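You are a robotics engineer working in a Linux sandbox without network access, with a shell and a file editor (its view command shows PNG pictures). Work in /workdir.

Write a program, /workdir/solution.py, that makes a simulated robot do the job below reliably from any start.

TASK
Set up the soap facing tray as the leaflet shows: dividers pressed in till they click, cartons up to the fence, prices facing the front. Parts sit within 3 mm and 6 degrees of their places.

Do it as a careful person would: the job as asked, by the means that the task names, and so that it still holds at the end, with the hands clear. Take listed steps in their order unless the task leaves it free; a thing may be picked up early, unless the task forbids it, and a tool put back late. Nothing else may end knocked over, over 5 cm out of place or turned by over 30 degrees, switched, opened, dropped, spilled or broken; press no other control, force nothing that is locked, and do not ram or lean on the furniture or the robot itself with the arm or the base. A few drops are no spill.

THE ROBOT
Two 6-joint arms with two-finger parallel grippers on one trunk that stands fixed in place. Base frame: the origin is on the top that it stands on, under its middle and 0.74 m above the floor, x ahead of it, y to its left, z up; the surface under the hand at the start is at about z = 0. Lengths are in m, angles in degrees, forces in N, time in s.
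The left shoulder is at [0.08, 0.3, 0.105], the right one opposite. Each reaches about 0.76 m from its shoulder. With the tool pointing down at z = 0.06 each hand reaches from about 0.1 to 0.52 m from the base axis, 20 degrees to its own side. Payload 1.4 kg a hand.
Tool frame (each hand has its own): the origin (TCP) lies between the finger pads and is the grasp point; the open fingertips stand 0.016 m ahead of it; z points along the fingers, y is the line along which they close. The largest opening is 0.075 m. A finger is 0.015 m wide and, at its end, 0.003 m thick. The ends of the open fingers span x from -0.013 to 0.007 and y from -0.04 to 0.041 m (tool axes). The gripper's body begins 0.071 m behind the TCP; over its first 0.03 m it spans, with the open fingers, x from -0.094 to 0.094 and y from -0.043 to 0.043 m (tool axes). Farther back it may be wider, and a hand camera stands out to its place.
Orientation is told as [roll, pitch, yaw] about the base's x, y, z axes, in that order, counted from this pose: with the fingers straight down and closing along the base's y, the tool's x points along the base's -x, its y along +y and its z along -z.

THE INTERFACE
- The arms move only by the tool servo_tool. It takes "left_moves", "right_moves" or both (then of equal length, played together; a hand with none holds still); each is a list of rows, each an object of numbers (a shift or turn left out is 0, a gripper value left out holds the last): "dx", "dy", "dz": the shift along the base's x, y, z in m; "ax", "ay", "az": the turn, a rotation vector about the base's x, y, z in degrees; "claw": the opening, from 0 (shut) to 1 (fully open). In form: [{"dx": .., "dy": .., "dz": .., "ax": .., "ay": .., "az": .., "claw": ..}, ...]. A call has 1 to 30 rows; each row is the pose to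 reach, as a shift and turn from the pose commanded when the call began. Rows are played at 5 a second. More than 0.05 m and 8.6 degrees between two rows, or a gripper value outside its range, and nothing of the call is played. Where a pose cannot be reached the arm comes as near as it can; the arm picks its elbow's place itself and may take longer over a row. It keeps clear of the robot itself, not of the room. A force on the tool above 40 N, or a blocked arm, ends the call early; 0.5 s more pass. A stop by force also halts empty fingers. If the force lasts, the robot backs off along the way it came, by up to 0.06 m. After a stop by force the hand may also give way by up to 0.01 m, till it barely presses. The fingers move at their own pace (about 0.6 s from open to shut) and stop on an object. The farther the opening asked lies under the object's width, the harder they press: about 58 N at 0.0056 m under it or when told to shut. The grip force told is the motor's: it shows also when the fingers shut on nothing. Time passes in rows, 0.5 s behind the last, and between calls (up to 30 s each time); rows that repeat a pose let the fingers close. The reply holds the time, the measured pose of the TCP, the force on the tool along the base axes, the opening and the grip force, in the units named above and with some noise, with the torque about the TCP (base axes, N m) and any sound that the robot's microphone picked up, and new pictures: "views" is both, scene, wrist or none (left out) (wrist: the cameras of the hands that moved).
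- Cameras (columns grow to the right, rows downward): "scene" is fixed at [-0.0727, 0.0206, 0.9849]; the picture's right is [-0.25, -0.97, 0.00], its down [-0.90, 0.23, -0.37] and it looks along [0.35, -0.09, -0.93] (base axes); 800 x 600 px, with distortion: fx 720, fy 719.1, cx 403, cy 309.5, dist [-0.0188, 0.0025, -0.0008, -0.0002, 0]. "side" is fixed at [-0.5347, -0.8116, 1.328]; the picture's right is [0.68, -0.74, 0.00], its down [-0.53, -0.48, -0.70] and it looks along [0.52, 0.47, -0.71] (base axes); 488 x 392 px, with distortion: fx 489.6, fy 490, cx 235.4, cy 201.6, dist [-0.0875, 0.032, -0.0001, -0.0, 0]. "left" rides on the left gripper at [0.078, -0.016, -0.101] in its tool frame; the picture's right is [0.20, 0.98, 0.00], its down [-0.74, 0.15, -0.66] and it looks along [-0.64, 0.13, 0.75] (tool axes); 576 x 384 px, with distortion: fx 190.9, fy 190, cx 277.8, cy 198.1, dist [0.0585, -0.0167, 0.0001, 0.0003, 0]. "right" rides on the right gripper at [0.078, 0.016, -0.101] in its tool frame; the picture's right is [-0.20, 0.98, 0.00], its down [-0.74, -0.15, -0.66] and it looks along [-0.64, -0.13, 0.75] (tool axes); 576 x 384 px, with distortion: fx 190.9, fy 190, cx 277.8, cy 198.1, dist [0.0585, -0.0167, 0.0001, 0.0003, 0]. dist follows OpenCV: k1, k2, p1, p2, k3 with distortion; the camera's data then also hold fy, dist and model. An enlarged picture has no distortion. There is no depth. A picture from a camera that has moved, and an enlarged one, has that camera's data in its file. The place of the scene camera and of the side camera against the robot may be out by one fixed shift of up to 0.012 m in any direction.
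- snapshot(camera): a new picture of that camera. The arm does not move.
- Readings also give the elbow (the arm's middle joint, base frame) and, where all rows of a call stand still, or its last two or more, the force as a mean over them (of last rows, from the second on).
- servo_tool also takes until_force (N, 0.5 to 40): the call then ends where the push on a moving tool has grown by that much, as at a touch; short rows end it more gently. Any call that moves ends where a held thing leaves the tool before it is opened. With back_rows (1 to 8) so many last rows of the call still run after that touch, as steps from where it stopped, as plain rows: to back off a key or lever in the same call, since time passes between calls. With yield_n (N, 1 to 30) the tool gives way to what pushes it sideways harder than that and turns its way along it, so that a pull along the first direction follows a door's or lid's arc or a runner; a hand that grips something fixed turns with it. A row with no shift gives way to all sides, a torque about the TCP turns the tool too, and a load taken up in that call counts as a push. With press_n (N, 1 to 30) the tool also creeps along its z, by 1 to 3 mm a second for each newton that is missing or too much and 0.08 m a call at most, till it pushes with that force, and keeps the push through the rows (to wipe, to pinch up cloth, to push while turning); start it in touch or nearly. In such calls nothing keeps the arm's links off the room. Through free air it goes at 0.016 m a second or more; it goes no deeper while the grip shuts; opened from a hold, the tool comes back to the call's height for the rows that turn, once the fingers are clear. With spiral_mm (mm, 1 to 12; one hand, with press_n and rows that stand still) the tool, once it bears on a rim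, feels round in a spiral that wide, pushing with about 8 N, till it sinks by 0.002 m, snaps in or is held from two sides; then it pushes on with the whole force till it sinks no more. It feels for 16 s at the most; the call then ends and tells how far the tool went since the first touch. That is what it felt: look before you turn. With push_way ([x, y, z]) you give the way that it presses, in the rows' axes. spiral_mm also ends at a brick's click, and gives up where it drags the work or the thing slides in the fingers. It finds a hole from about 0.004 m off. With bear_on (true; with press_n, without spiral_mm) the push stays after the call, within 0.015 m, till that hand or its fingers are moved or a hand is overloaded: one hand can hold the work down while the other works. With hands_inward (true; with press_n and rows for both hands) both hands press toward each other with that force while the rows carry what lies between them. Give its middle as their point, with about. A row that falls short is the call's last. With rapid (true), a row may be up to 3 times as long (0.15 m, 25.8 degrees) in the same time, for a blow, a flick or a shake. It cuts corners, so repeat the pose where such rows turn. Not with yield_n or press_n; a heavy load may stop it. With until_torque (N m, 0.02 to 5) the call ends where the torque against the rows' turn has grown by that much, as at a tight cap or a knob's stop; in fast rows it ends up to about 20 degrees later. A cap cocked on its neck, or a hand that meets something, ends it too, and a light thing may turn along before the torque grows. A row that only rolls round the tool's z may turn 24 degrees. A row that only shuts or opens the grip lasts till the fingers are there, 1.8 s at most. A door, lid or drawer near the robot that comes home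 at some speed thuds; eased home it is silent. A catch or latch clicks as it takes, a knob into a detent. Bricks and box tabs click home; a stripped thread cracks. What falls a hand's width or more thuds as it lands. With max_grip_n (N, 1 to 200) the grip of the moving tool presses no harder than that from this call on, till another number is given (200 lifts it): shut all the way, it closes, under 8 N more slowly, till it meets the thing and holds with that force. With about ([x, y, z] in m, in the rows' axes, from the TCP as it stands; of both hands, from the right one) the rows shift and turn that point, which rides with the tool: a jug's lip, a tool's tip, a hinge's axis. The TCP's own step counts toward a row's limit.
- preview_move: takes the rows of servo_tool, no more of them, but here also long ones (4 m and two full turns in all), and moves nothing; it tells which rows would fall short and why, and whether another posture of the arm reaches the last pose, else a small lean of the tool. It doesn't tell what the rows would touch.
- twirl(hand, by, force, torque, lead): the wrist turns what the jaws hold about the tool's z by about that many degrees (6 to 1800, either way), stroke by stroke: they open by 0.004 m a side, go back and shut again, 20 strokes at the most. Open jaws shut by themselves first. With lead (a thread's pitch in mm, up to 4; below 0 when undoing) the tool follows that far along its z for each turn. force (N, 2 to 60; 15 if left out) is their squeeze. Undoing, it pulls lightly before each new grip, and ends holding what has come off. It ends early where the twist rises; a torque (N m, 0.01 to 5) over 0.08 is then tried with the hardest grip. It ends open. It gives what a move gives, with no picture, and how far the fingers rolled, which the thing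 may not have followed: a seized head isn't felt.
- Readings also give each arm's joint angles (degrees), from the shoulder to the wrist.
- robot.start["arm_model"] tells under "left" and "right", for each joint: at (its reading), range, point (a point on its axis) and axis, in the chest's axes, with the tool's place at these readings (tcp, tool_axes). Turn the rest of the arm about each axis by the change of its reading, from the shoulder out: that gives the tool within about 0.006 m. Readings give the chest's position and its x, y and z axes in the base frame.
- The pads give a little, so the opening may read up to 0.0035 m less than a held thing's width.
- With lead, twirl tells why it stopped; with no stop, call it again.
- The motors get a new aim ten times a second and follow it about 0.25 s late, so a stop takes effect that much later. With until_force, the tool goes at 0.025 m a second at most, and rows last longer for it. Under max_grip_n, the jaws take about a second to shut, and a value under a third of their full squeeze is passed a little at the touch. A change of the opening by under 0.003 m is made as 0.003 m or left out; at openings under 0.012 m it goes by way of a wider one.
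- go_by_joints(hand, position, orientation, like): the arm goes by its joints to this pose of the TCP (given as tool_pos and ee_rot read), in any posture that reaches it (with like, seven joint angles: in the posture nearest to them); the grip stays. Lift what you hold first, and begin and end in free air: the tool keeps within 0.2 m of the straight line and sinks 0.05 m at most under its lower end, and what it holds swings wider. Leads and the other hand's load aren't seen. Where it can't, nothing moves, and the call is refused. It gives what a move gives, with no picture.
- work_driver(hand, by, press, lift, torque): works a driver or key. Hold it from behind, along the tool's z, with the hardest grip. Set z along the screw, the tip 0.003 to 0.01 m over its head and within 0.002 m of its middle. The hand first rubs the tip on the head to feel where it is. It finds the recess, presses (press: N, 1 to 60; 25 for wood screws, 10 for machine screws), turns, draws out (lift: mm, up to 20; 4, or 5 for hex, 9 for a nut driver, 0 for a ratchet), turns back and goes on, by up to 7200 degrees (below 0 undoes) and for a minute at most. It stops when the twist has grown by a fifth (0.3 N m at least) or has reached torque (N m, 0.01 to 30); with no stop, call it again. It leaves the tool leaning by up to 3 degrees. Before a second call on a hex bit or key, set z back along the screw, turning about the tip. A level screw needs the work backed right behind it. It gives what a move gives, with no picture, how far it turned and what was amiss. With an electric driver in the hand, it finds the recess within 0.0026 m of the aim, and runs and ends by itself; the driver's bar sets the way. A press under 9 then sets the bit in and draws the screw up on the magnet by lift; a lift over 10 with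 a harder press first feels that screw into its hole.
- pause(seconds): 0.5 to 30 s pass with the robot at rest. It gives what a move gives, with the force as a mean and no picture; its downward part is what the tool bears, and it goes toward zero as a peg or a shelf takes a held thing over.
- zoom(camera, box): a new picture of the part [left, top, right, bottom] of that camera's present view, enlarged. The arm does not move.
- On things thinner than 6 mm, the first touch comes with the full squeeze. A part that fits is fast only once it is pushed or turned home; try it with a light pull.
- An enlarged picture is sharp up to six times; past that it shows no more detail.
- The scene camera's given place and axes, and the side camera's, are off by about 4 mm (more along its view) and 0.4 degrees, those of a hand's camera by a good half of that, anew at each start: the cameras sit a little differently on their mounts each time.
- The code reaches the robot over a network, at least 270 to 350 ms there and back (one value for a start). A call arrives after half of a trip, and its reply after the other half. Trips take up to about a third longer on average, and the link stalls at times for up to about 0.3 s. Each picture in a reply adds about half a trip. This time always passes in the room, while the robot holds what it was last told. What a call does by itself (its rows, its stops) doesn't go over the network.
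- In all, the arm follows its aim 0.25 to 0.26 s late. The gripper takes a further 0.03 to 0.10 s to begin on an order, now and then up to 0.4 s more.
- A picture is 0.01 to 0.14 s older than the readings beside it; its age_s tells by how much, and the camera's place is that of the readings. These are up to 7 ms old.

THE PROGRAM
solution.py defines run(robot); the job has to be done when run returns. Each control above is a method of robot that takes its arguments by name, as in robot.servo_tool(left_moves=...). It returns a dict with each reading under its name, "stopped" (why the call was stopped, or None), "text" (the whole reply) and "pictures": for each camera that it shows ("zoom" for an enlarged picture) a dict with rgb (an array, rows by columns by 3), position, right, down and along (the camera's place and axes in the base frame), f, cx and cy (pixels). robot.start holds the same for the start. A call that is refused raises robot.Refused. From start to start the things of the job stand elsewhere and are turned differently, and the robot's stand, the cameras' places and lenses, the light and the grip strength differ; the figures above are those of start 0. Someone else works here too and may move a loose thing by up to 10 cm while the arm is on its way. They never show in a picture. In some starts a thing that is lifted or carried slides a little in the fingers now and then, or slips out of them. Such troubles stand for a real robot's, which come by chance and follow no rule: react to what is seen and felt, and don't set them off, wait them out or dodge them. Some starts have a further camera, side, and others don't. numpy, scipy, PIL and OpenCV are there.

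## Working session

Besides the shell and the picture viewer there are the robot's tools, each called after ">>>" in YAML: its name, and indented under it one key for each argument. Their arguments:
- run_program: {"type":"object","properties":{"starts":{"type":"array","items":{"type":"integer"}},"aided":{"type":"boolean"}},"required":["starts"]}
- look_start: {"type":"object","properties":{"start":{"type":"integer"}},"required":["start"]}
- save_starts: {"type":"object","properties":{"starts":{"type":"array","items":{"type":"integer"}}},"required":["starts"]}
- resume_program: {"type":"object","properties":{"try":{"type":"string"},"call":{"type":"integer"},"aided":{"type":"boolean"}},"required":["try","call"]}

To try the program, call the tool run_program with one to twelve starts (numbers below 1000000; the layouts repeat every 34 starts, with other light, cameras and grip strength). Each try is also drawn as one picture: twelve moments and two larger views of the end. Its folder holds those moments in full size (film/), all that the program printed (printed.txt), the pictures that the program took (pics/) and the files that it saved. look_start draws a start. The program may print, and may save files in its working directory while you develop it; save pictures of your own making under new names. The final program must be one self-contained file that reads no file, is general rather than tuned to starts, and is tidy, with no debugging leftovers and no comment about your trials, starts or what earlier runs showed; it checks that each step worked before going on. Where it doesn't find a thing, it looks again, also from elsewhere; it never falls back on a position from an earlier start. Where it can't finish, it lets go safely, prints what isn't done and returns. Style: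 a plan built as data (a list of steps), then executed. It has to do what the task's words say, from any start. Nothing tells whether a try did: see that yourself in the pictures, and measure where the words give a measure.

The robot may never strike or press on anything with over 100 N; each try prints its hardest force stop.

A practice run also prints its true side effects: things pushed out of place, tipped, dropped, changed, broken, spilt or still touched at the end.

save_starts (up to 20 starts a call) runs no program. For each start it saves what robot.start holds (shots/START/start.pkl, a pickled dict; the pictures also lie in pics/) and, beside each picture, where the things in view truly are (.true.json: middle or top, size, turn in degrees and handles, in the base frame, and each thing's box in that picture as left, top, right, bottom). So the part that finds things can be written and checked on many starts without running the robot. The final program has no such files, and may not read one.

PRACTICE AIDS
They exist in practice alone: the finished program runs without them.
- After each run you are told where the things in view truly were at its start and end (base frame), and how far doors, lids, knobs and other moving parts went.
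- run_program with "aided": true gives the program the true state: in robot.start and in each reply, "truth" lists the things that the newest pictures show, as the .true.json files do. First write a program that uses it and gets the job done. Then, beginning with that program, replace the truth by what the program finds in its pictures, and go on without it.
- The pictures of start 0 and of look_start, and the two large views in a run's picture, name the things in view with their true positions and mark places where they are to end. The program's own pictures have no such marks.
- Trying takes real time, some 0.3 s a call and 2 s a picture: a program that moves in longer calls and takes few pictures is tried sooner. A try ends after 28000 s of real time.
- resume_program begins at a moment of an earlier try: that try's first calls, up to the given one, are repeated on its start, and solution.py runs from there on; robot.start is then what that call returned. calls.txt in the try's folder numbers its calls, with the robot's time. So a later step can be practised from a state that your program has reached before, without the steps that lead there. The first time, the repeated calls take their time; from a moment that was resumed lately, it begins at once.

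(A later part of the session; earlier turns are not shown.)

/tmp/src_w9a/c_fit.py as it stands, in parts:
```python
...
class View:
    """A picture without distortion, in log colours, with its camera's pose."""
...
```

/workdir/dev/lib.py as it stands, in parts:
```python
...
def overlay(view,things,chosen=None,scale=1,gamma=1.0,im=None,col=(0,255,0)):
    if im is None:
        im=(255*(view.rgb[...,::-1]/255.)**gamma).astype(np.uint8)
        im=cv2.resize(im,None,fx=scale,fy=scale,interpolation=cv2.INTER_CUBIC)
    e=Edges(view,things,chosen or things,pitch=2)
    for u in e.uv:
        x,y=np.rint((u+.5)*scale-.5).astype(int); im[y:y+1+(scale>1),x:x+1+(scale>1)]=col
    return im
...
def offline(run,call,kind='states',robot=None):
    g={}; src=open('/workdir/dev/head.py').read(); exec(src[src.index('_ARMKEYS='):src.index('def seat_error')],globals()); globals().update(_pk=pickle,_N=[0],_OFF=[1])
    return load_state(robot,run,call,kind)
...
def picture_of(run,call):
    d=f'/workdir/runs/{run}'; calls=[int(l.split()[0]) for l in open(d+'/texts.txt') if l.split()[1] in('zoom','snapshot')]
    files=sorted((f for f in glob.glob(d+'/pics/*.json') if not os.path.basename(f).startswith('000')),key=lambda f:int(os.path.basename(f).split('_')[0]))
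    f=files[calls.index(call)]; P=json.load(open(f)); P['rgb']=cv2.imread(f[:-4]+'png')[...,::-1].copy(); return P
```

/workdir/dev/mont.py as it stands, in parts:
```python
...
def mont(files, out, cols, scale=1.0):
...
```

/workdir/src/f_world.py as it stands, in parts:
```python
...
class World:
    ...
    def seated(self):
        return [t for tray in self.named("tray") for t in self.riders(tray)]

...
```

```bash
cd /workdir && cat src/c_fit.py
```

```text
# ---------------------------------------------------------------- pictures

class View:
    """A picture without distortion, in log colours, with its camera's pose."""

    def __init__(self, picture):
        rgb = picture["rgb"]
        self.f, self.c = float(picture["f"]), np.array([picture["cx"], picture["cy"]], float)
        if "dist" in picture:
            lens = np.array([[self.f, 0, self.c[0]], [0, picture["fy"], self.c[1]], [0, 0, 1]])
            plain = np.array([[self.f, 0, self.c[0]], [0, self.f, self.c[1]], [0, 0, 1]])
            maps = cv2.initUndistortRectifyMap(lens, np.array(picture["dist"], float), None, plain,
                                               rgb.shape[1::-1], cv2.CV_32FC1)
            rgb = cv2.remap(rgb, *maps, cv2.INTER_CUBIC, borderMode=cv2.BORDER_REPLICATE)
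        self.rgb = rgb
        self.size = np.array(rgb.shape[1::-1])
        self.soft = cv2.GaussianBlur(rgb.astype(np.float32), (0, 0), 0.7)
        axes = np.array([picture["right"], picture["down"], picture["along"]], float).T
        u, _, vt = np.linalg.svd(axes)
        self.given = frame(u @ vt, picture["position"])
        self.pose = self.given

    def from_above(self):
        """What the camera would show of this view if it looked straight down."""
        above = View({"rgb": np.zeros((720, 720, 3), np.uint8), "f": 170, "cx": 360, "cy": 360,
                      "right": -Y, "down": -X, "along": -Z, "position": self.pose[:3, 3]})
        uv, ahead = self.project(self.pose[:3, 3] + above.rays(np.indices((720, 720))[::-1].transpose(1, 2, 0)))
        above.soft = np.maximum(self.colours(uv), 1) * (self.inside(uv) & (ahead > 0))[..., None]
        above.rgb = above.soft.astype(np.uint8)
        return above

    def project(self, P):
        C = (np.asarray(P) - self.pose[:3, 3]) @ self.pose[:3, :3]
        return self.f * C[..., :2] / np.maximum(C[..., 2:], 1e-3) + self.c, C[..., 2]

    def rays(self, uv):
        xy = (uv - self.c) / self.f
        return np.concatenate([xy, np.ones_like(xy[..., :1])], -1) @ self.pose[:3, :3].T

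    def at_height(self, uv, z):
        d = self.rays(np.asarray(uv, float))
        return self.pose[:3, 3] + d * (z - self.pose[2, 3]) / d[..., 2:]

    def inside(self, uv, margin=2):
        return ((uv > margin) & (uv < self.size - 1 - margin)).all(-1)

    def colours(self, uv):
        flat = uv.reshape(-1, 2).astype(np.float32)
        flat = np.resize(flat, (len(flat) // 1024 + 1, 1024, 2))
        out = cv2.remap(self.soft, flat, None, cv2.INTER_LINEAR, borderMode=cv2.BORDER_REPLICATE)
        return out.reshape(-1, 3)[:uv.size // 2].reshape(uv.shape[:-1] + (3,))


class Camera:
    """Takes pictures and enlarged parts of them. `locate` tells the camera's true pose, given a picture or none."""

    def __init__(self, call, name, picture, locate):
        self.call, self.name, self.locate = call, name, locate
        self.whole, self.bend, self.kept = View(picture), picture["dist"][:2] if "dist" in picture else (0, 0), []

    def view(self, picture):
        view = View(picture)
        view.pose = self.locate(view)
        return view

    def shot(self):
        self.kept = []
        return self.view(self.call("snapshot", camera=self.name)["pictures"][self.name])

    def close_up(self, points, most=3.5, anew=False):
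        """An enlarged picture that shows the points, as far as the camera does. Earlier ones serve until the next shot."""
        whole = self.whole
        whole.pose = self.locate(None)
        uv, ahead = whole.project(points)
        r2 = np.minimum((((uv - whole.c) / whole.f) ** 2).sum(1, keepdims=True), 3)
        uv = np.clip(whole.c + (uv - whole.c) * (1 + self.bend[0] * r2 + self.bend[1] * r2 ** 2), 0, whole.size - 1)
        lo, hi = uv.min(0), uv.max(0)
        size = np.rint(whole.size * np.clip(((hi - lo + 30) / whole.size).max(), 1 / most, 1))
        self.kept = [] if anew else self.kept
        for corner, span, view in self.kept:
            if span[0] < 1.3 * size[0] and (corner <= np.maximum(lo - 10, 0)).all() and (corner + span >= np.minimum(hi + 10, whole.size)).all():
                view.pose = whole.pose
                return view
        corner = np.clip(np.rint((lo + hi - size) / 2), 0, whole.size - size)
        reply = self.call("zoom", camera=self.name, box=[int(v) for v in (*corner, *(corner + size))])
        self.kept.append((corner, size, self.view(reply["pictures"]["zoom"])))
        return self.kept[-1][2]


def cast(view, things, uv):
    """For each pixel: the depth, the thing's number, the paint and the normal of what is seen there."""
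    eye, d = view.pose[:3, 3], view.rays(uv)
    depth = np.where(d[:, 2] < -1e-6, -eye[2] / np.minimum(d[:, 2], -1e-6), 9.0)
    owner, paint = np.full(len(uv), -1), np.zeros(len(uv), int)
    normal = np.tile(Z, (len(uv), 1))
    order = np.argsort(uv[:, 0])
    us, vs = uv[order, 0], uv[order, 1]
    for k, thing in enumerate(things):
        R = thing.pose[:3, :3]
        local_eye = (eye - thing.pose[:3, 3]) @ R
        spots, ahead = view.project(apply(thing.pose, thing.shape.corners))
        first = 0
        for s in thing.shape.solids:
            part = slice(first, first + len(s.corners))
            first = part.stop
            if ahead[part].max() < 0.005:
                continue
            lo, hi = spots[part].min(0), spots[part].max(0)
            a, b = np.searchsorted(us, (lo[0], hi[0]))
            idx = order[a:b][(vs[a:b] >= lo[1]) & (vs[a:b] <= hi[1])]
            if not len(idx):
                continue
            normals = s.planes[:, :3] @ R.T
            rate = d[idx] @ normals.T
            t = -(s.planes[:, :3] @ local_eye + s.planes[:, 3]) / np.where(np.abs(rate) < 1e-9, 1e-9, rate)
            enter = np.where(rate < 0, t, -9.0)
            near, far = enter.max(1), np.where(rate >= 0, t, 9.0).min(1)
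            hit = (near < far) & (near > 0) & (near < depth[idx])
            idx = idx[hit]
            depth[idx], owner[idx], paint[idx] = near[hit], k, PAINT_NUMBER[s.paint]
            normal[idx] = normals[enter[hit].argmax(1)]
    return depth, owner, paint, normal


def expected_tone(paint, normal):
    level = np.clip(normal[:, 2:], 0, 1)
    return PAINT_TONE[paint, 0] * level + PAINT_TONE[paint, 1] * (1 - level)


class Edges:
    """The points on the things' edges that should show in a view, and the colour step across each.

    In a hand's shadow, the step at a fold may go either way."""

    def __init__(self, view, things, chosen, pitch=4.0):
        P, W, who, line = [np.zeros((0, 3))], [np.zeros((0, 3))], [np.zeros(0, int)], [np.zeros(0, int)]
        for k, thing in enumerate(things):
            if thing in chosen:
                P.append(apply(thing.pose, thing.shape.points))
                W.append(thing.shape.ways @ thing.pose[:3, :3].T)
                who.append(np.full(len(P[-1]), k))
                line.append(thing.shape.lines + 10000 * k)
        P, W, who, line = np.vstack(P), np.vstack(W), np.concatenate(who), np.concatenate(line)
        uv, z = view.project(P)
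        along = view.project(P + 1.5 * MM * W)[0] - uv
        length = np.linalg.norm(along, axis=1)
        keep = view.inside(uv, 3) & (z > 0.02) & (np.arange(len(P)) * 0.618034 % 1 < length / pitch)
        P, uv, z, who, line, along = P[keep], uv[keep], z[keep], who[keep], line[keep], unit(along[keep])
        n = along[:, ::-1] * (1, -1)
        both = [v.reshape((2, len(P)) + v.shape[1:]) for v in cast(view, things, np.vstack([uv + 0.4 * n, uv - 0.4 * n]))]
        depth, owner, paint, normal = both
        near = np.abs(depth - z) < 4 * z / view.f
        step = expected_tone(paint[0], normal[0]) - expected_tone(paint[1], normal[1])
        same = paint[0] == paint[1]
        shaded = ~same & (normal[..., 2] < 0.7).any(0)
        step[shaded, 0] /= 1 + 2 * np.linalg.norm(step[shaded, 1:], axis=1)
        keep = ((owner == who) & near).any(0) & (depth > z - 6 * z / view.f).all(0)
        keep &= (np.linalg.norm(step, axis=1) > 0.14) & (paint != PAINT_NUMBER["unknown"]).all(0)
        self.view, self.P, self.uv, self.z, self.n, self.who = view, P[keep], uv[keep], z[keep], n[keep], who[keep]
        self.size = np.linalg.norm(step[keep], axis=1)
        self.step = unit(step[keep]).astype(np.float32)
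        self.trust = np.where(same[keep], 0.5, 1.0)
        self.either = same[keep] & np.any([np.linalg.norm(self.P - t.place, axis=1) < 0.06 for t in things if t.name == "hand"], 0)
        self.first = np.diff(line[keep], prepend=-1) > 0

    def pull(self):
        """How many pixels each point moves across its edge, per metre that it moves in space."""
        v = self.view
        g = np.c_[self.n * v.f, -(self.n * (self.uv - v.c)).sum(1)] / self.z[:, None]
        return g @ v.pose[:3, :3].T

    def profile(self, reach):
        """How well the picture shows the expected step at each whole pixel across the edge. Highlights are paler."""
        offsets = np.arange(-reach - 1, reach + 2)
        spots = self.uv[:, None] + offsets[:, None] * self.n[:, None]
        along = self.n[:, None, ::-1] * (1.2, -1.2)
        rgb = (self.view.colours(spots) + self.view.colours(spots + along) + self.view.colours(spots - along)) / 3
        t = tone(rgb)
        change = t[:, 2:] - t[:, :-2]
        vivid = np.clip((252 - np.maximum(rgb[:, 2:], rgb[:, :-2]).max(2, keepdims=True)) / 35, 0.3, 1)
        match = (change * unit(self.step[:, None] * vivid ** np.float32((0, 1, 1)))).sum(2)
        match = np.maximum(match, -match * self.either[:, None])
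        match *= (match / np.maximum(np.linalg.norm(change, axis=2), 1e-6)) ** 2
        match *= self.view.inside(spots[:, 1:-1], 1)
        return match, np.linalg.norm(rgb[:, 2:] - rgb[:, :-2], axis=2)


class Freedom:
    """Lets things or views move together: the spreads (or covariance) of three shifts and three turns in a frame."""

    def __init__(self, members, where, spread):
        self.members, self.where = list(members), where
        spread = np.asarray(spread, float)
        self.spread = np.linalg.cholesky(spread + 1e-13 * np.eye(6)) if spread.ndim == 2 else np.diag(spread + 1e-7)
        self.value = np.zeros(6)

    @property
    def change(self):
        return self.spread @ self.value

    def motion(self):
        return self.where @ frame(rot(self.change[3:]), self.change[:3]) @ inv(self.where)

    def columns(self, edges, things):
        sign = np.array([t in self.members for t in things], float)[edges.who] - (edges.view in self.members)
        g, R = edges.pull() * sign[:, None], self.where[:3, :3]
        return np.c_[g @ R, cross(edges.P - apply(self.where, self.change[:3]), g) @ R] @ self.spread


class Fit:
    """Moves the freedoms (inner ones first) until the chosen things' edges lie on those in the views."""

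    def __init__(self, views, things, chosen, freedoms, tries=0, pitch=4.0, reach=None):
        self.views, self.things, self.chosen, self.freedoms = views, things, chosen, freedoms
        self.before = {member: member.pose for f in freedoms for member in f.members}
        self.rng = np.random.default_rng(0)
        self.found, self.count, self.score, self.cover = {}, {}, 0.0, np.eye(6 * len(freedoms))
        if not self.expect(pitch * 1.5):
            return
        reach = reach or int(np.clip(2.6 * np.percentile(np.linalg.norm(self.J, axis=1), 85) + 1, 4, 45))
        self.measure(reach)
        self.settle(self.search(tries, reach))
        for last, r in enumerate((min(reach, 5), 3)):
            if not self.expect(pitch):
                return
            self.measure(r)
            self.settle(self.value, widths=(1.2, 0.8) if last else (2.0, 1.3, 1.0))
        self.judge()

    @property
    def value(self):
        return np.concatenate([f.value for f in self.freedoms])

    def expect(self, pitch):
        """Lists the edge points that should show; tells whether there are enough."""
        self.edges = [e for e in (Edges(v, self.things, self.chosen, pitch) for v in self.views) if len(e.P)]
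        if sum(len(e.P) for e in self.edges) < 8:
            return False
        self.J = np.vstack([np.hstack([f.columns(e, self.things) for f in self.freedoms]) for e in self.edges])
        return True

    def measure(self, reach):
        """Finds the likeliest steps within so many pixels of each edge point."""
        profiles = [e.profile(reach + 1) for e in self.edges]
        match, slope = (np.vstack(v) for v in zip(*profiles))
        self.trust = np.concatenate([e.trust for e in self.edges])
        self.who = np.concatenate([e.who for e in self.edges])
        self.firsts = np.flatnonzero(np.concatenate([e.first for e in self.edges]))
        self.firmness = np.concatenate([1 / (0.3 ** 2 + (0.15 * MM * e.view.f / e.z[e.first]) ** 2) for e in self.edges])
        size = np.concatenate([e.size for e in self.edges])
        mid = match[:, 1:-1]
        peak = (mid >= match[:, :-2]) & (mid > match[:, 2:])
        strength = mid / np.minimum(0.04 + 0.12 * size, 0.2)[:, None]
        self.weight = np.where(peak, strength ** 3 / (1 + strength ** 3), 0) * (0.5 + 0.5 * mid / (mid.max(1, keepdims=True) + 1e-6))
        slope = np.where((slope[:, 1:-1] > slope[:, :-2] * 0.7) & (slope[:, 1:-1] > slope[:, 2:] * 0.7), 1, 0)[..., None] * np.stack(
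            [slope[:, :-2], slope[:, 1:-1], slope[:, 2:]], -1)
        bend = np.maximum(2 * slope[..., 1] - slope[..., 0] - slope[..., 2], 1e-6)
        self.spot = np.arange(-reach, reach + 1) + np.clip(0.5 * (slope[..., 2] - slope[..., 0]) / bend, -0.9, 0.9)
        best = np.argsort(-self.weight, axis=1)[:, :max(3, reach // 3)]
        self.peaks = np.take_along_axis(self.spot, best, 1), np.take_along_axis(self.weight, best, 1)

    def improve(self, value, start, width):
        """One step towards the edges that lie within about `width` pixels; gives the new value and its score.

        The points of one edge share an error, so a long edge counts for little more than a short one."""
        spot, weight = self.peaks
        off = spot - (self.J @ (value - start))[:, None]
        near = weight * np.exp(-0.5 * (off / width) ** 2)
        total = near.sum(1)
        gain = self.trust * total / (total + 0.15) / (1.2 * width) ** 2
        rows = np.c_[self.J, (near * off).sum(1) / (total + 1e-9)]
        sums = np.add.reduceat(rows * gain[:, None], self.firsts)
        normal = rows.T @ (rows * gain[:, None]) - sums.T @ (sums / (self.firmness + np.add.reduceat(gain, self.firsts))[:, None])
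        self.cover = normal[:-1, :-1] + np.eye(len(value))
        step = np.linalg.solve(self.cover, normal[:-1, -1] - value)
        self.near = near.max(1)
        return value + step, float(self.trust @ self.near) - 1.0 * float(value @ value)

    def search(self, tries, reach):
        """Starts from several places within the spreads, and keeps the one that ends best."""
        start = self.value
        seeds = [start]
        if tries:
            draws = self.rng.normal(size=(60 * tries, len(start)))
            rows = self.rng.permutation(len(self.J))[:300]
            blur = max(1.5, reach / 7)
            spot, weight = (v[rows] for v in self.peaks)
            grid = np.arange(-reach, reach + 1)
            table = (weight[..., None] * np.exp(-0.5 * ((spot[..., None] - grid) / blur) ** 2)).max(1)
            table = np.pad(table * self.trust[rows, None], ((0, 0), (1, 1)))
            cells = np.clip(np.rint(draws @ self.J[rows].T).astype(int) + reach + 1, 0, 2 * reach + 2)
            seeds += list(start + draws[np.argsort(-table[np.arange(len(rows)), cells].sum(1))[:tries]])
        results = []
        for k, value in enumerate(seeds):
            width = reach / 2.5 if k == 0 else max(2.5, reach / 5)
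            while width > 1.3:
                value, score = self.improve(value, start, width)
                width *= 0.8
            for _ in range(2):
                value, score = self.improve(value, start, 1.3)
            results.append((score, k, value))
        if tries:
            value = start
            for width in (2.0, 1.6, 1.3, 1.3):
                value, score = self.improve(value, start, width)
            results.append((score, -1, value))
        return max(results, key=lambda r: r[0])[2]

    def settle(self, value, widths=(1.3,)):
        start = self.value
        for width in widths:
            for _ in range(2):
                value, self.score = self.improve(value, start, width)
        self.undo()
        for k, f in enumerate(self.freedoms):
            f.value = value[6 * k:6 * k + 6]
            for member in f.members:
                member.pose = f.motion() @ member.pose

    def undo(self):
        for member, pose in self.before.items():
            member.pose = pose

    def judge(self):
        for k in set(self.who):
            mine = self.who == k
            self.count[self.things[k]] = int(mine.sum())
            self.found[self.things[k]] = float(np.average(self.near[mine] > 0.2, weights=self.trust[mine]))

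    def share(self, *things):
        """The share of the things' expected edge points that were found."""
        count = sum(self.count.get(t, 0) for t in things)
        return sum(self.found[t] * self.count[t] for t in things if t in self.count) / count if count >= 12 else 0.0

    def doubt(self, freedom):
        """The covariance that is left of a freedom's shifts and turns."""
        k = 6 * self.freedoms.index(freedom)
        return freedom.spread @ np.linalg.inv(self.cover)[k:k + 6, k:k + 6] @ freedom.spread.T
```

```bash
cd /workdir/dev && export OMP_NUM_THREADS=1 && grep -n "^97[0-2] " ../runs/021_start1/texts.txt | cut -c1-120; cat > /tmp/t.py <<'EOF'
import sys; sys.path.insert(0,'/workdir/dev')
from fake import *
run,state,call=sys.argv[1],int(sys.argv[2]),int(sys.argv[3])
J=offline(run,state,robot=Replay); v=View(picture_of(run,call)); v.pose=J.eye.pose
for t in J.world.things:
    if t.astray: print(t.name)
ims=[cv2.resize(v.rgb[...,::-1],None,fx=1.2,fy=1.2),overlay(v,J.world.things,J.world.seated(),1.2)]
mont(ims,'/workdir/v/a.png',2,1)
EOF
python /tmp/t.py 021_start1 936 971
```

```text
970:970 snapshot {'camera': 'scene'} taken
971:971 zoom {'camera': 'scene', 'box': [261, 275, 490, 446]} 3.48 times; it has an f, cx and cy of its own
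972:972 zoom {'camera': 'scene', 'box': [288, 277, 421, 377]} 6.00 times; it has an f, cx and cy of its own
```

View /workdir/v/a.png

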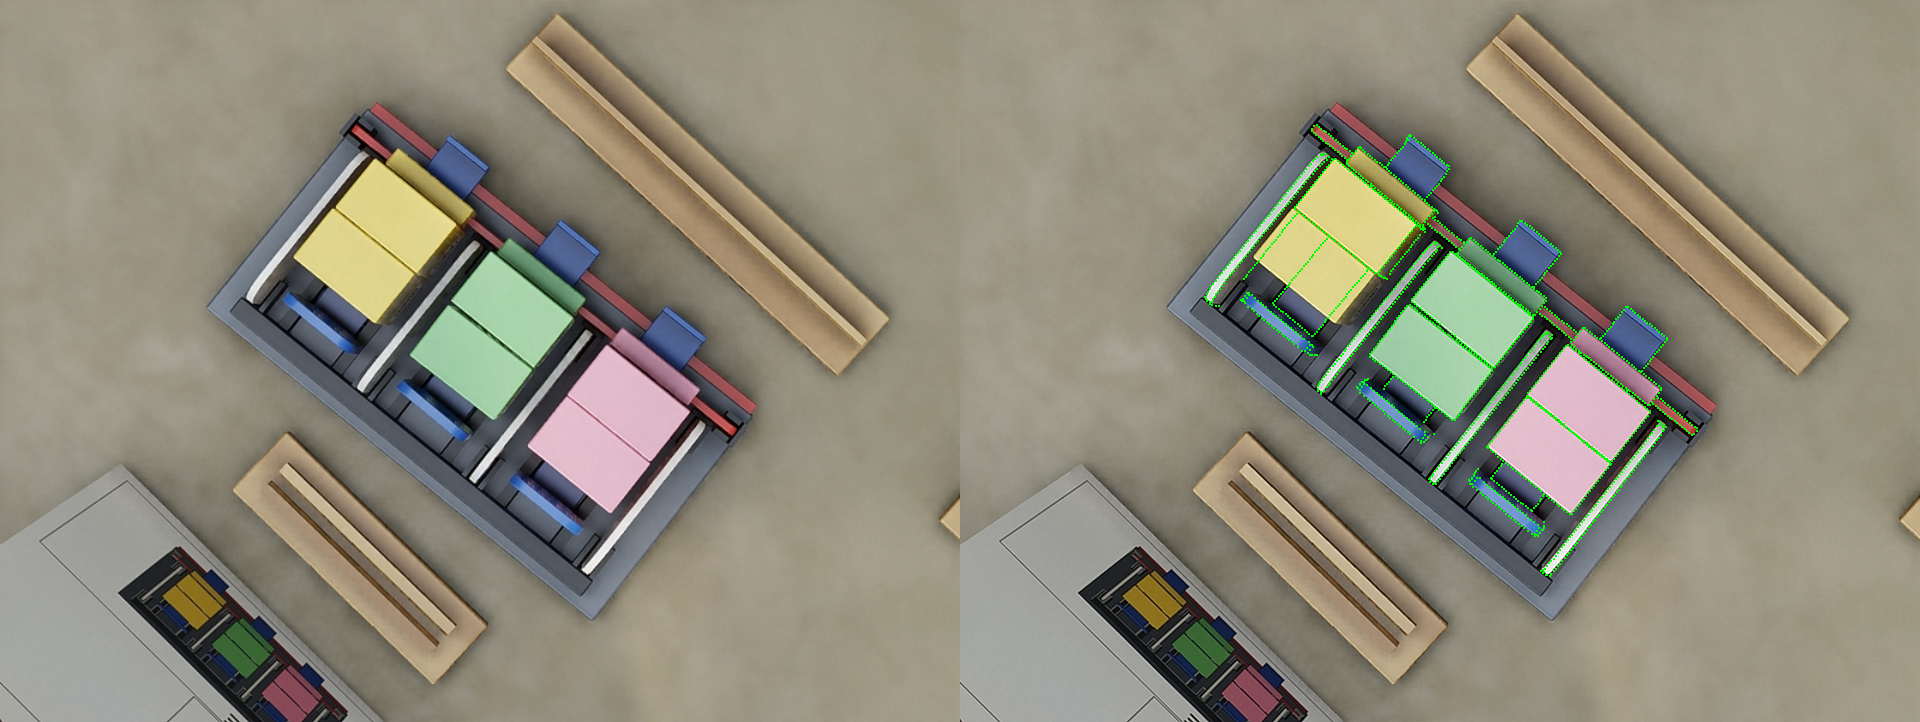

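```bash
cd /workdir && awk -F'[][]' '$2>=355 && $2<=640' runs/021_start2/trace.txt | grep -v "trim\|rail\|seated sled\|seated tray\|seated fence\|slip?" | cut -c1-215 | head -120
```

```text
[356] ===== ('pink ticket', (-70, -49.4, 40)) 2 952
[356] route 1.9 pink ticket [0.176 0.073 0.005] [('right', [[1.0, 0.0, 0.0], [0.0, 0.77, -0.64], [0.0, -0.01, 0.02]])] last  
[359] look r OK tra:0.70/134 rai:0.59/364 tic:0.82/159 div:0.77/24 tic:0.61/251 hand [ 2.3 -2.3 -0.7 -0.1 -0.3 -0.2] part [-1.1  0.4  0.1 -0.  -0.  -0. ]  true [  14.2 -197.8    5. ] tilt 90 est-true [ 0.4 -0.6  0.4
[361] look r OK tra:0.82/63 rai:0.84/196 tic:0.76/157 fen:0.88/82 tic:0.58/227 hand [ 0.9 -0.9 -0.   0.  -0.2 -0. ] part [-0.   0.5  0.1  0.1 -0.1 -0.3]  true [  14.2 -197.8    5. ] tilt 90 est-true [-0.1 -0.6  0.6]
[363] at grasp [ 0.4  0.3 -0.4  2.4 -2.  -2.4]
[364] closed 0.047 0.048
[368] look r OK sle:0.77/145 div:0.98/65 sle:0.85/157 div:0.78/71 tra:0.82/738 tic:0.82/199 hand [ 0.8  3.3 -3.8  0.8  0.6  0.6] grip [-0.4  0.   0.7  0.   0.5  0.2]  true [-72.2 -49.2 128. ] tilt 1 est-true [ 0.1  
[370] descent (0, 0.0223) [ 1.1 -0.3  1.  -1.3 -2.7 -2.6] [ 0.3 -0.8  1.6]
[371] look r OK sle:0.90/211 div:0.77/141 div:0.78/127 fen:0.86/231 tra:0.74/828 tic:0.83/200 hand [-0.7  1.5  0.6  0.3 -0.1  0.2] grip [-0.5  0.   0.9 -0.1  0.1  0.1]  true [-71.2 -49.1  63. ] tilt 0 est-true [ 1.2
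[375] look r OK sle:0.89/214 div:0.75/129 div:0.85/133 fen:0.87/228 tra:0.72/811 tic:0.86/200 hand [ 1.   0.6  0.2  0.  -0.   0.1] grip [-0.5  0.   0.8 -0.   0.1  0.1]  true [-72.2 -49.2  62. ] tilt 0 est-true [ 1.2
[380] dropped 0 0.23 [-0.  -0.3 10.1 -8.3  8.7  1.5] [-0.5 -3.6  2.1]
[384] down [-0.3  1.  -0.8  7.6 -4.4  2.4] [ 0.1 -6.8 -0.3]
[386] slid [-0.9  0.3 -0.3  4.3  7.7  0.7] [-0.6  0.7 -0.4  4.3  7.7 -1.1]
[388] RESULT pink ticket False [-0.6  0.   0.   0.   0.   0. ]
[395]    seated pink ticket 0.37 [ -1.9  -0.6 -54.7]  true [-71.2 -49.2  40. ] tilt 0 est-true [ 1.2 -2.1 -0. ]
[395]    inspect pink ticket 0.39 [ -1.7  -0.5 -62.3]  true [-71.2 -49.2  40. ] tilt 0 est-true [ 1.2 -2.   0. ]
[395] FORGET pink ticket
[397]    flips pink ticket 0.02 [0.43 0.33 0.32 0.23]
[397]    flips pink ticket 0.02 [0.21 0.23 0.48 0.32]
[397]    flips pink ticket 0.02 [0.26 0.47 0.33 0.26]
[397]    flips pink ticket 0.02 [0.29 0.31 0.38 0.42]
[397]    flips pink ticket 0.02 [0.18 0.22 0.4  0.25]
[397]    flips pink ticket 0.02 [0.4  0.38 0.27 0.25]
[397]    flips pink ticket 0.02 [0.34 0.42 0.29 0.29]
[397]    flips pink ticket 0.02 [0.32 0.36 0.26 0.15]
[397] astray pink (470, 264) 0.36 [424, 422, 419, 419] [(0.48, 'ticket', [324.0, 174.0, 60.0], [0.9, 0.0, 0.5]), (0.47, 'ticket', [324.0, 176.0, 55.0], [-0.7, 0.0, 0.7]), (0.43, 'ticket', [325.0, 175.0, 56.0], [-0.0
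[397]    flips pink ticket 0.02 [0.21 0.35 0.43 0.36]
[397]    flips pink ticket 0.02 [0.35 0.23 0.33 0.43]
[397]    flips pink ticket 0.02 [0.32 0.39 0.38 0.3 ]
[397]    flips pink ticket 0.02 [0.31 0.26 0.65 0.59]
[397]    flips pink ticket 0.02 [0.22 0.29 0.25 0.29]
[397]    flips pink ticket 0.02 [0.4  0.41 0.2  0.25]
[397]    flips pink ticket 0.02 [0.44 0.28 0.32 0.33]
[397]    flips pink ticket 0.02 [0.34 0.25 0.49 0.45]
[397] astray pink (458, 294) 0.26 [361, 342, 319, 316] [(0.61, 'ticket', [325.0, 150.0, 61.0], [-0.4, -0.0, 0.9]), (0.43, 'ticket', [326.0, 159.0, 50.0], [-0.6, 0.1, 0.8]), (0.42, 'ticket', [325.0, 136.0, 40.0], [-0
[397] ===== ('pink ticket', (-70, -49.4, 40)) 3 1054
[397] route 0.5 pink ticket [0.325 0.15  0.056] [('left', [[0.0, 1.0, 0.0], [0.17, 0.0, -0.98], [-0.0, 0.0, 0.02]])] last  
[399]    flips pink ticket 0.06 [0.6  0.67 0.37 0.49]
[399] look l OK tra:0.81/708 sle:0.85/325 div:0.69/128 div:0.98/104 tic:0.64/119 hand [ 0.9  0.1  0.9 -0.3 -0.3 -0. ] part [ 1.2 -2.1  2.4  4.1  3.7  1.5]  true [-71.2 -49.2  40. ] tilt 0 est-true [ 8.7  1.  17.8]
[400]    flips pink ticket 0.0 [0.74 0.68 0.45 0.32]
[400] look l OK tra:0.83/788 sle:0.85/285 div:0.76/120 div:0.99/114 tic:0.70/85 hand [ 0.2  0.4 -0.3  0.2  0.   0. ] part [ 0.2  2.   1.9  1.7 -1.1  0. ]  true [-71.2 -49.2  40. ] tilt 0 est-true [ 7.4  1.3 14.2]
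[400] made out True 0.06 [    1.6    -1.1    -1.4   -21.8  -971.7 -2954.7]
[400] TROUBLE the pink ticket lies another way than it seemed to
[404]    seated pink ticket 0.57 [ -2.1   1.9 -16.4]  true [-71.2 -49.2  40. ] tilt 0 est-true [ 5.5 -0.9 14.2]
[405] ===== ('pink ticket', (-70, -49.4, 40)) 4 1080
[405] route 0.4 pink ticket [0.324 0.151 0.054] [('left', [[0.0, 1.0, 0.0], [0.0, 0.0, -1.0], [0.0, 0.0, 0.02]])] last  
[408]    flips pink ticket 0.06 [0.58 0.6  0.43 0.31]
[408] look l OK tra:0.68/504 sle:0.77/266 div:0.64/150 div:0.61/133 tic:0.47/119 hand [ 2.3  0.9 -0.4  0.  -0.2  0.1] part [-0.6  5.6 -1.2  0.5 -2.6 -1.7]  true [-71.2 -49.2  40. ] tilt 0 est-true [-3.2 -1.7 14.9]
[409]    flips pink ticket 0.04 [0.47 0.72 0.43 0.45]
[409] look l OK tra:0.71/766 sle:0.85/256 div:0.68/112 div:0.67/168 tic:0.62/113 hand [-0.2  0.8 -0.1  0.   0.1  0.1] part [ 0.2 -0.   1.2  0.5 -1.3  1.2]  true [-71.2 -49.2  40. ] tilt 0 est-true [-5.1 -2.2 17.6]
[409] made out True 0.2 [  -1.2   10.6    3.4  -31.7  472.2 3090.6]
[409] TROUBLE the pink ticket lies another way than it seemed to
[415] ===== ('pink ticket', (-70, -49.4, 40)) 5 1105
[415] route 2.2 pink ticket [0.323 0.162 0.058] [('left', [[-0.0, -1.0, -0.0], [0.17, 0.0, -0.98], [-0.0, 0.0, 0.02]])] last  
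[418]    flips pink ticket 0.2 [0.44 0.53 0.43 0.42]
[418] look l OK tra:0.76/746 sle:0.85/291 div:0.67/145 div:0.58/122 tic:0.53/88 hand [-0.7 -0.8 -0.1 -0.2  0.1  0.1] part [-0.8 -0.3 -0.1 -0.8  0.7  0. ]  true [-71.2 -49.2  40. ] tilt 0 est-true [-8.2 -3.6 16.8]
[419]    flips pink ticket 0.12 [0.74 0.4  0.39 0.42]
[419] look l OK tra:0.79/742 sle:0.88/212 div:0.74/144 div:0.61/96 tic:0.38/114 hand [0.2 0.5 0.  0.  0.  0. ] part [ 0.5 -1.1 -2.6  1.9  0.9 -0.3]  true [-71.2 -49.2  40. ] tilt 0 est-true [-4.5 -2.  10.4]
[419] made out True 0.2 [ 0.1 -0.6 -7.2 50.2 63.2 -1.7]
[421]    flips pink ticket 0.2 [0.86 0.46 0.35 0.45]
[421] look l OK tra:0.82/766 sle:0.83/251 div:0.74/159 div:0.64/75 tic:0.52/83 hand [-0.1 -1.6 -0.1 -0.2 -0.  -0.3] part [-0.3  0.2 -0.6  1.   0.9  0.9]  true [-71.2 -49.2  40. ] tilt 0 est-true [-2.3 -1.5  5.3]
[421] made out True 0.2 [  0.5  -2.2  -5.2 127.   37.4  13. ]
[424] at grasp [ 0.6 -0.1  0.5 -0.6 -2.9 -1. ]
[425] closed 0.0095 0.010400000000000001
[429] look l OK sle:0.83/269 div:0.75/123 div:0.73/148 fen:0.87/79 tra:0.80/678 tic:0.68/45 hand [ 0.3 -1.9 -0.5 -0.1 -0.2 -0.4] grip [-3.3 -0.2  3.5 -0.2 -4.7 -0. ]  true [-74.2 -49.2 118. ] tilt 5 est-true [1.2 0.
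[431] descent (0, 0.0223) [-0.9  0.1 -1.2  4.2 10.7 -2.4] [1.  0.7 1.9]
[432] look l OK sle:0.88/231 div:0.99/102 div:0.74/91 sle:0.64/222 tra:0.78/762 tic:0.44/43 hand [ 1.2  1.2  0.7  0.  -0.2  0.3] grip [-0.8 -0.1  3.8  0.  -6.6  0. ]  true [-72.2 -49.2  61. ] tilt 1 est-true [ 3.1 -
[434] look l OK sle:0.76/234 div:0.75/88 div:0.98/99 sle:0.85/213 tra:0.75/778 tic:0.46/40 hand [-0.4 -0.6 -0.5  0.1  0.  -0.3] grip [-2.9 -0.1  3.1 -0.  -3.4  0. ]  true [-71.2 -49.2  59. ] tilt 2 est-true [ 1.2 -0
[443] dropped 0 0.37 [-0.7  0.7  7.  -4.   2.2  3.1] [-1.4  0.3  1.2]
[445] down [  0.3  -0.2   0.2 -12.4  -1.6   9.5] [-2.8  0.2  2.4]
[446] slid [ -0.1   0.6   0.7   1.9 -14.2  11.3] [ -0.1   0.6   0.7   1.9 -14.2  11.3]
[448] RESULT pink ticket False [-0.1  0.  -0.   0.   0.   0. ]
[453]    seated pink ticket 0.6 [-1.7  0.4  8.2]  true [-71.2 -49.2  40. ] tilt 0 est-true [ 0.8 -1.9 -0. ]
[454] ===== ('green ticket', (0, -49.4, 40)) 1 1204
[454] route 2.2 green ticket [ 0.374 -0.291  0.005] [('right', [[-1.0, -0.0, -0.0], [0.0, 0.98, 0.17], [0.0, -0.01, -0.01]]), ('left', [[0.0, 1.0, 0.0], [0.34, 0.0, -0.94], [-0.0, 0.0, 0.02]])] last  
[456] look r OK car:0.88/155 car:1.00/46 tic:0.72/278 hand [-3.  -0.4  0.1  0.4  0.6 -0.1] part [ 0.7 -0.7  0.1 -0.   0.   0.1]  true [376.    5.1   5. ] tilt 90 est-true [0.5 2.3 0.3]
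[458] look r OK tic:0.77/336 hand [-0.7  0.2 -0.5  0.1  0.1 -0. ] part [ 0.4 -0.1  0.1 -0.   0.1 -0. ]  true [376.    5.1   5. ] tilt 90 est-true [0.6 2.7 0.3]
[460] at grasp [-0.   0.2 -0.2 -0.7 -0.4  1.5]
[461] closed 0.0475 0.048
[465] look r OK tra:0.86/84 div:0.85/99 sle:0.91/83 div:0.91/68 tic:0.68/299 hand [ 1.2 -1.7 -0.8 -0.1 -0.2 -0.4] grip [ 1.3  0.   1.1  0.   2.7 -0.1]  true [170.4 -24.2 129. ] tilt 57 est-true [1.2 1.6 0.4]
[468] look l OK div:0.99/65 car:0.81/211 car:0.90/206 car:0.88/146 tic:0.72/67 hand [ 0.7  2.   0.5  0.2 -0.2  0.2] part [ 0.6 -0.6  0.3  0.   0.4 -0.4]  true [170.4 -24.2 128. ] tilt 57 est-true [1.9 1.8 1.2]
[471] look l OK car:0.78/228 car:0.92/200 car:0.86/145 car:0.78/156 tic:0.73/87 hand [-1.5 -0.2 -0.6  0.1  0.1 -0.2] part [ 0.2  0.   0.2  0.1 -0.3  0.1]  true [170.4 -24.2 128. ] tilt 57 est-true [2.1 2.2 1.4]
[474] closed 0.0097 0.010400000000000001
[477] look l OK car:0.83/241 car:0.93/167 car:0.87/154 car:0.79/150 tic:0.53/134 hand [-0.3 -0.1 -0.5  0.1  0.1 -0.1] grip [-0.   0.1 -0.7 -0.4 -0.3 -0. ]  true [170.4 -25.2 128. ] tilt 57 est-true [1.6 2.3 1.2]
[480] look l OK sle:0.86/186 fen:0.62/109 tic:0.66/39 div:0.72/134 tra:0.69/512 tic:0.66/89 hand [ 1.3 -0.7 -0.9  0.1 -0.3 -0.1] grip [ 0.9  0.3  1.3 -0.3  0.2  0.2]  true [ -2.2 -47.  115. ] tilt 4 est-true [ 2.7  
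[482] descent (0, 0.0223) [ 0.3 -0.7  2.3 -5.7 -1.2  0.7] [0.9 0.8 1.8]
[483] look l OK sle:0.80/186 fen:0.71/32 div:0.60/154 div:0.58/82 tra:0.68/395 tic:0.53/89 hand [ 1.1  1.4 -0.2  0.  -0.   0.2] grip [ 1.8  0.2  1.  -0.2 -0.3  0. ]  true [ -3.2 -49.1  65. ] tilt 5 est-true [ 2.4  1
[487] look l OK sle:0.81/194 fen:0.86/30 div:0.55/85 div:0.63/156 tra:0.70/390 tic:0.62/90 hand [-0.   0.9 -0.7  0.1  0.1  0. ] grip [ 2.   0.2  0.7 -0.4 -0.1  0. ]  true [ -2.2 -49.   62. ] tilt 4 est-true [ 2.1  0
[488] dropped 0 0.37 [ 0.3  1.5  8.1 29.9 29.8 -5.7] [-3.   1.6 -0.1]
[490] down [ 0.7 -0.5  0.7 10.3  8.  -0.8] [-2.9  3.2  2. ]
[491] slid [ 0.3  0.9  1.8 -8.1 10.1 -0.8] [ 0.3  0.9  1.8 -8.1 10.1 -0.8]
[493] RESULT green ticket False [0.3 0.  0.  0.  0.  0. ]
[499]    seated green ticket 0.44 [0.4 1.6 0.4]  true [ -2.2 -49.   40. ] tilt 0 est-true [0.9 0.  0. ]
[499]    inspect green ticket 0.42 [0.4 1.4 3.8]  true [ -2.2 -49.   40. ] tilt 0 est-true [ 1.1  0.  -0. ]
[499] FORGET green ticket
[499]    seated pink ticket 0.6 [-0.  -0.  -1.4]  true [-71.2 -49.2  40. ] tilt 0 est-true [ 0.8 -1.9 -0. ]
[501]    flips green ticket 0.02 [0.96 0.5  0.32 0.37]
[501]    flips green ticket 0.02 [0.29 0.32 1.   0.51]
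[501]    flips green ticket 0.02 [0.4  0.38 0.66 1.  ]
[501]    flips green ticket 0.02 [0.44 0.47 0.25 0.4 ]
[501]    flips green ticket 0.02 [0.29 0.27 0.41 0.38]
[501]    flips green ticket 0.02 [0.44 0.43 0.45 0.27]
[501]    flips green ticket 0.02 [0.28 0.29 0.45 0.67]
[501]    flips green ticket 0.02 [0.62 0.49 0.3  0.28]
[501] astray green (451, 308) 0.36 [370, 366, 357, 352] [(1.0, 'ticket', [324.0, 87.0, 38.0], [-0.0, 0.1, 1.0]), (0.99, 'ticket', [324.0, 88.0, 42.0], [0.1, 0.1, 1.0]), (0.96, 'ticket', [324.0, 85.0, 50.0], [-0.1, -
[501] ===== ('green ticket', (0, -49.4, 40)) 2 1343
[501] route 5.2 green ticket [0.323 0.086 0.044] [('left', [[1.0, 0.0, 0.0], [0.0, -0.77, -0.64], [0.0, 0.01, 0.02]]), ('right', [[1.0, 0.0, 0.0], [0.0, 0.77, -0.64], [0.0, -0.01, 0.02]])] last  
[503]    flips green ticket 0.2 [0.67 0.76 0.64 0.62]
[503] look l OK tra:0.64/432 sle:0.77/117 tic:0.40/166 div:0.93/62 tic:0.64/142 hand [-0.5 -1.1 -1.  -0.2  0.1 -0.1] part [ 1.3  0.6 -2.5 -0.1  9.1 -1.6]  true [ -2.2 -49.   40. ] tilt 0 est-true [0.9 0.3 1.9]
[504]    flips green ticket 0.1 [0.7  0.8  0.64 0.64]
[504] look l OK tra:0.61/425 sle:0.76/120 tic:0.33/263 div:0.93/55 tic:0.22/127 hand [-0.3  0.2  0.1  0.   0.   0. ] part [ 0.8  0.1 -1.7 -0.8 -1.  -1.5]  true [ -2.2 -49.   40. ] tilt 0 est-true [1.  0.1 2. ]
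[506]    flips green ticket 0.0 [0.69 0.76 0.75 0.68]
[506] look l OK tra:0.57/486 sle:0.75/142 tic:0.34/261 div:0.91/65 tic:0.65/140 hand [-1.2 -0.9  0.5 -0.  -0.1 -0.3] part [0.3 0.1 0.1 0.1 0.3 0.1]  true [ -2.2 -49.   40. ] tilt 0 est-true [ 1.  -0.7  0.6]
[506] TROUBLE the green ticket lies another way than it seemed to
[511]    seated pink ticket 0.6 [-0.1 -0.1 -1.1]  true [-71.2 -49.2  40. ] tilt 0 est-true [ 0.8 -2.  -0. ]
[511]    seated green ticket 0.75 [  0.8   0.  -18.7]  true [ -2.2 -49.   40. ] tilt 0 est-true [1.  0.1 0.6]
[512] ===== ('green ticket', (0, -49.4, 40)) 3 1374
[512] route 0.4 green ticket [0.324 0.087 0.041] [('left', [[0.0, 1.0, 0.0], [0.17, 0.0, -0.98], [-0.0, 0.0, 0.02]])] last  
[515]    flips green ticket 0.01 [0.75 0.95 0.36 0.46]
[515] look l OK tra:0.70/580 sle:0.81/296 tic:0.37/28 div:0.61/143 tic:0.70/161 hand [ 1.6  1.  -0.1  0.1 -0.2  0.1] part [-0.4  0.1 -1.1  0.4  3.7  0.6]  true [ -2.2 -49.   40. ] tilt 0 est-true [ 1.5  0.1 -1.4]
```

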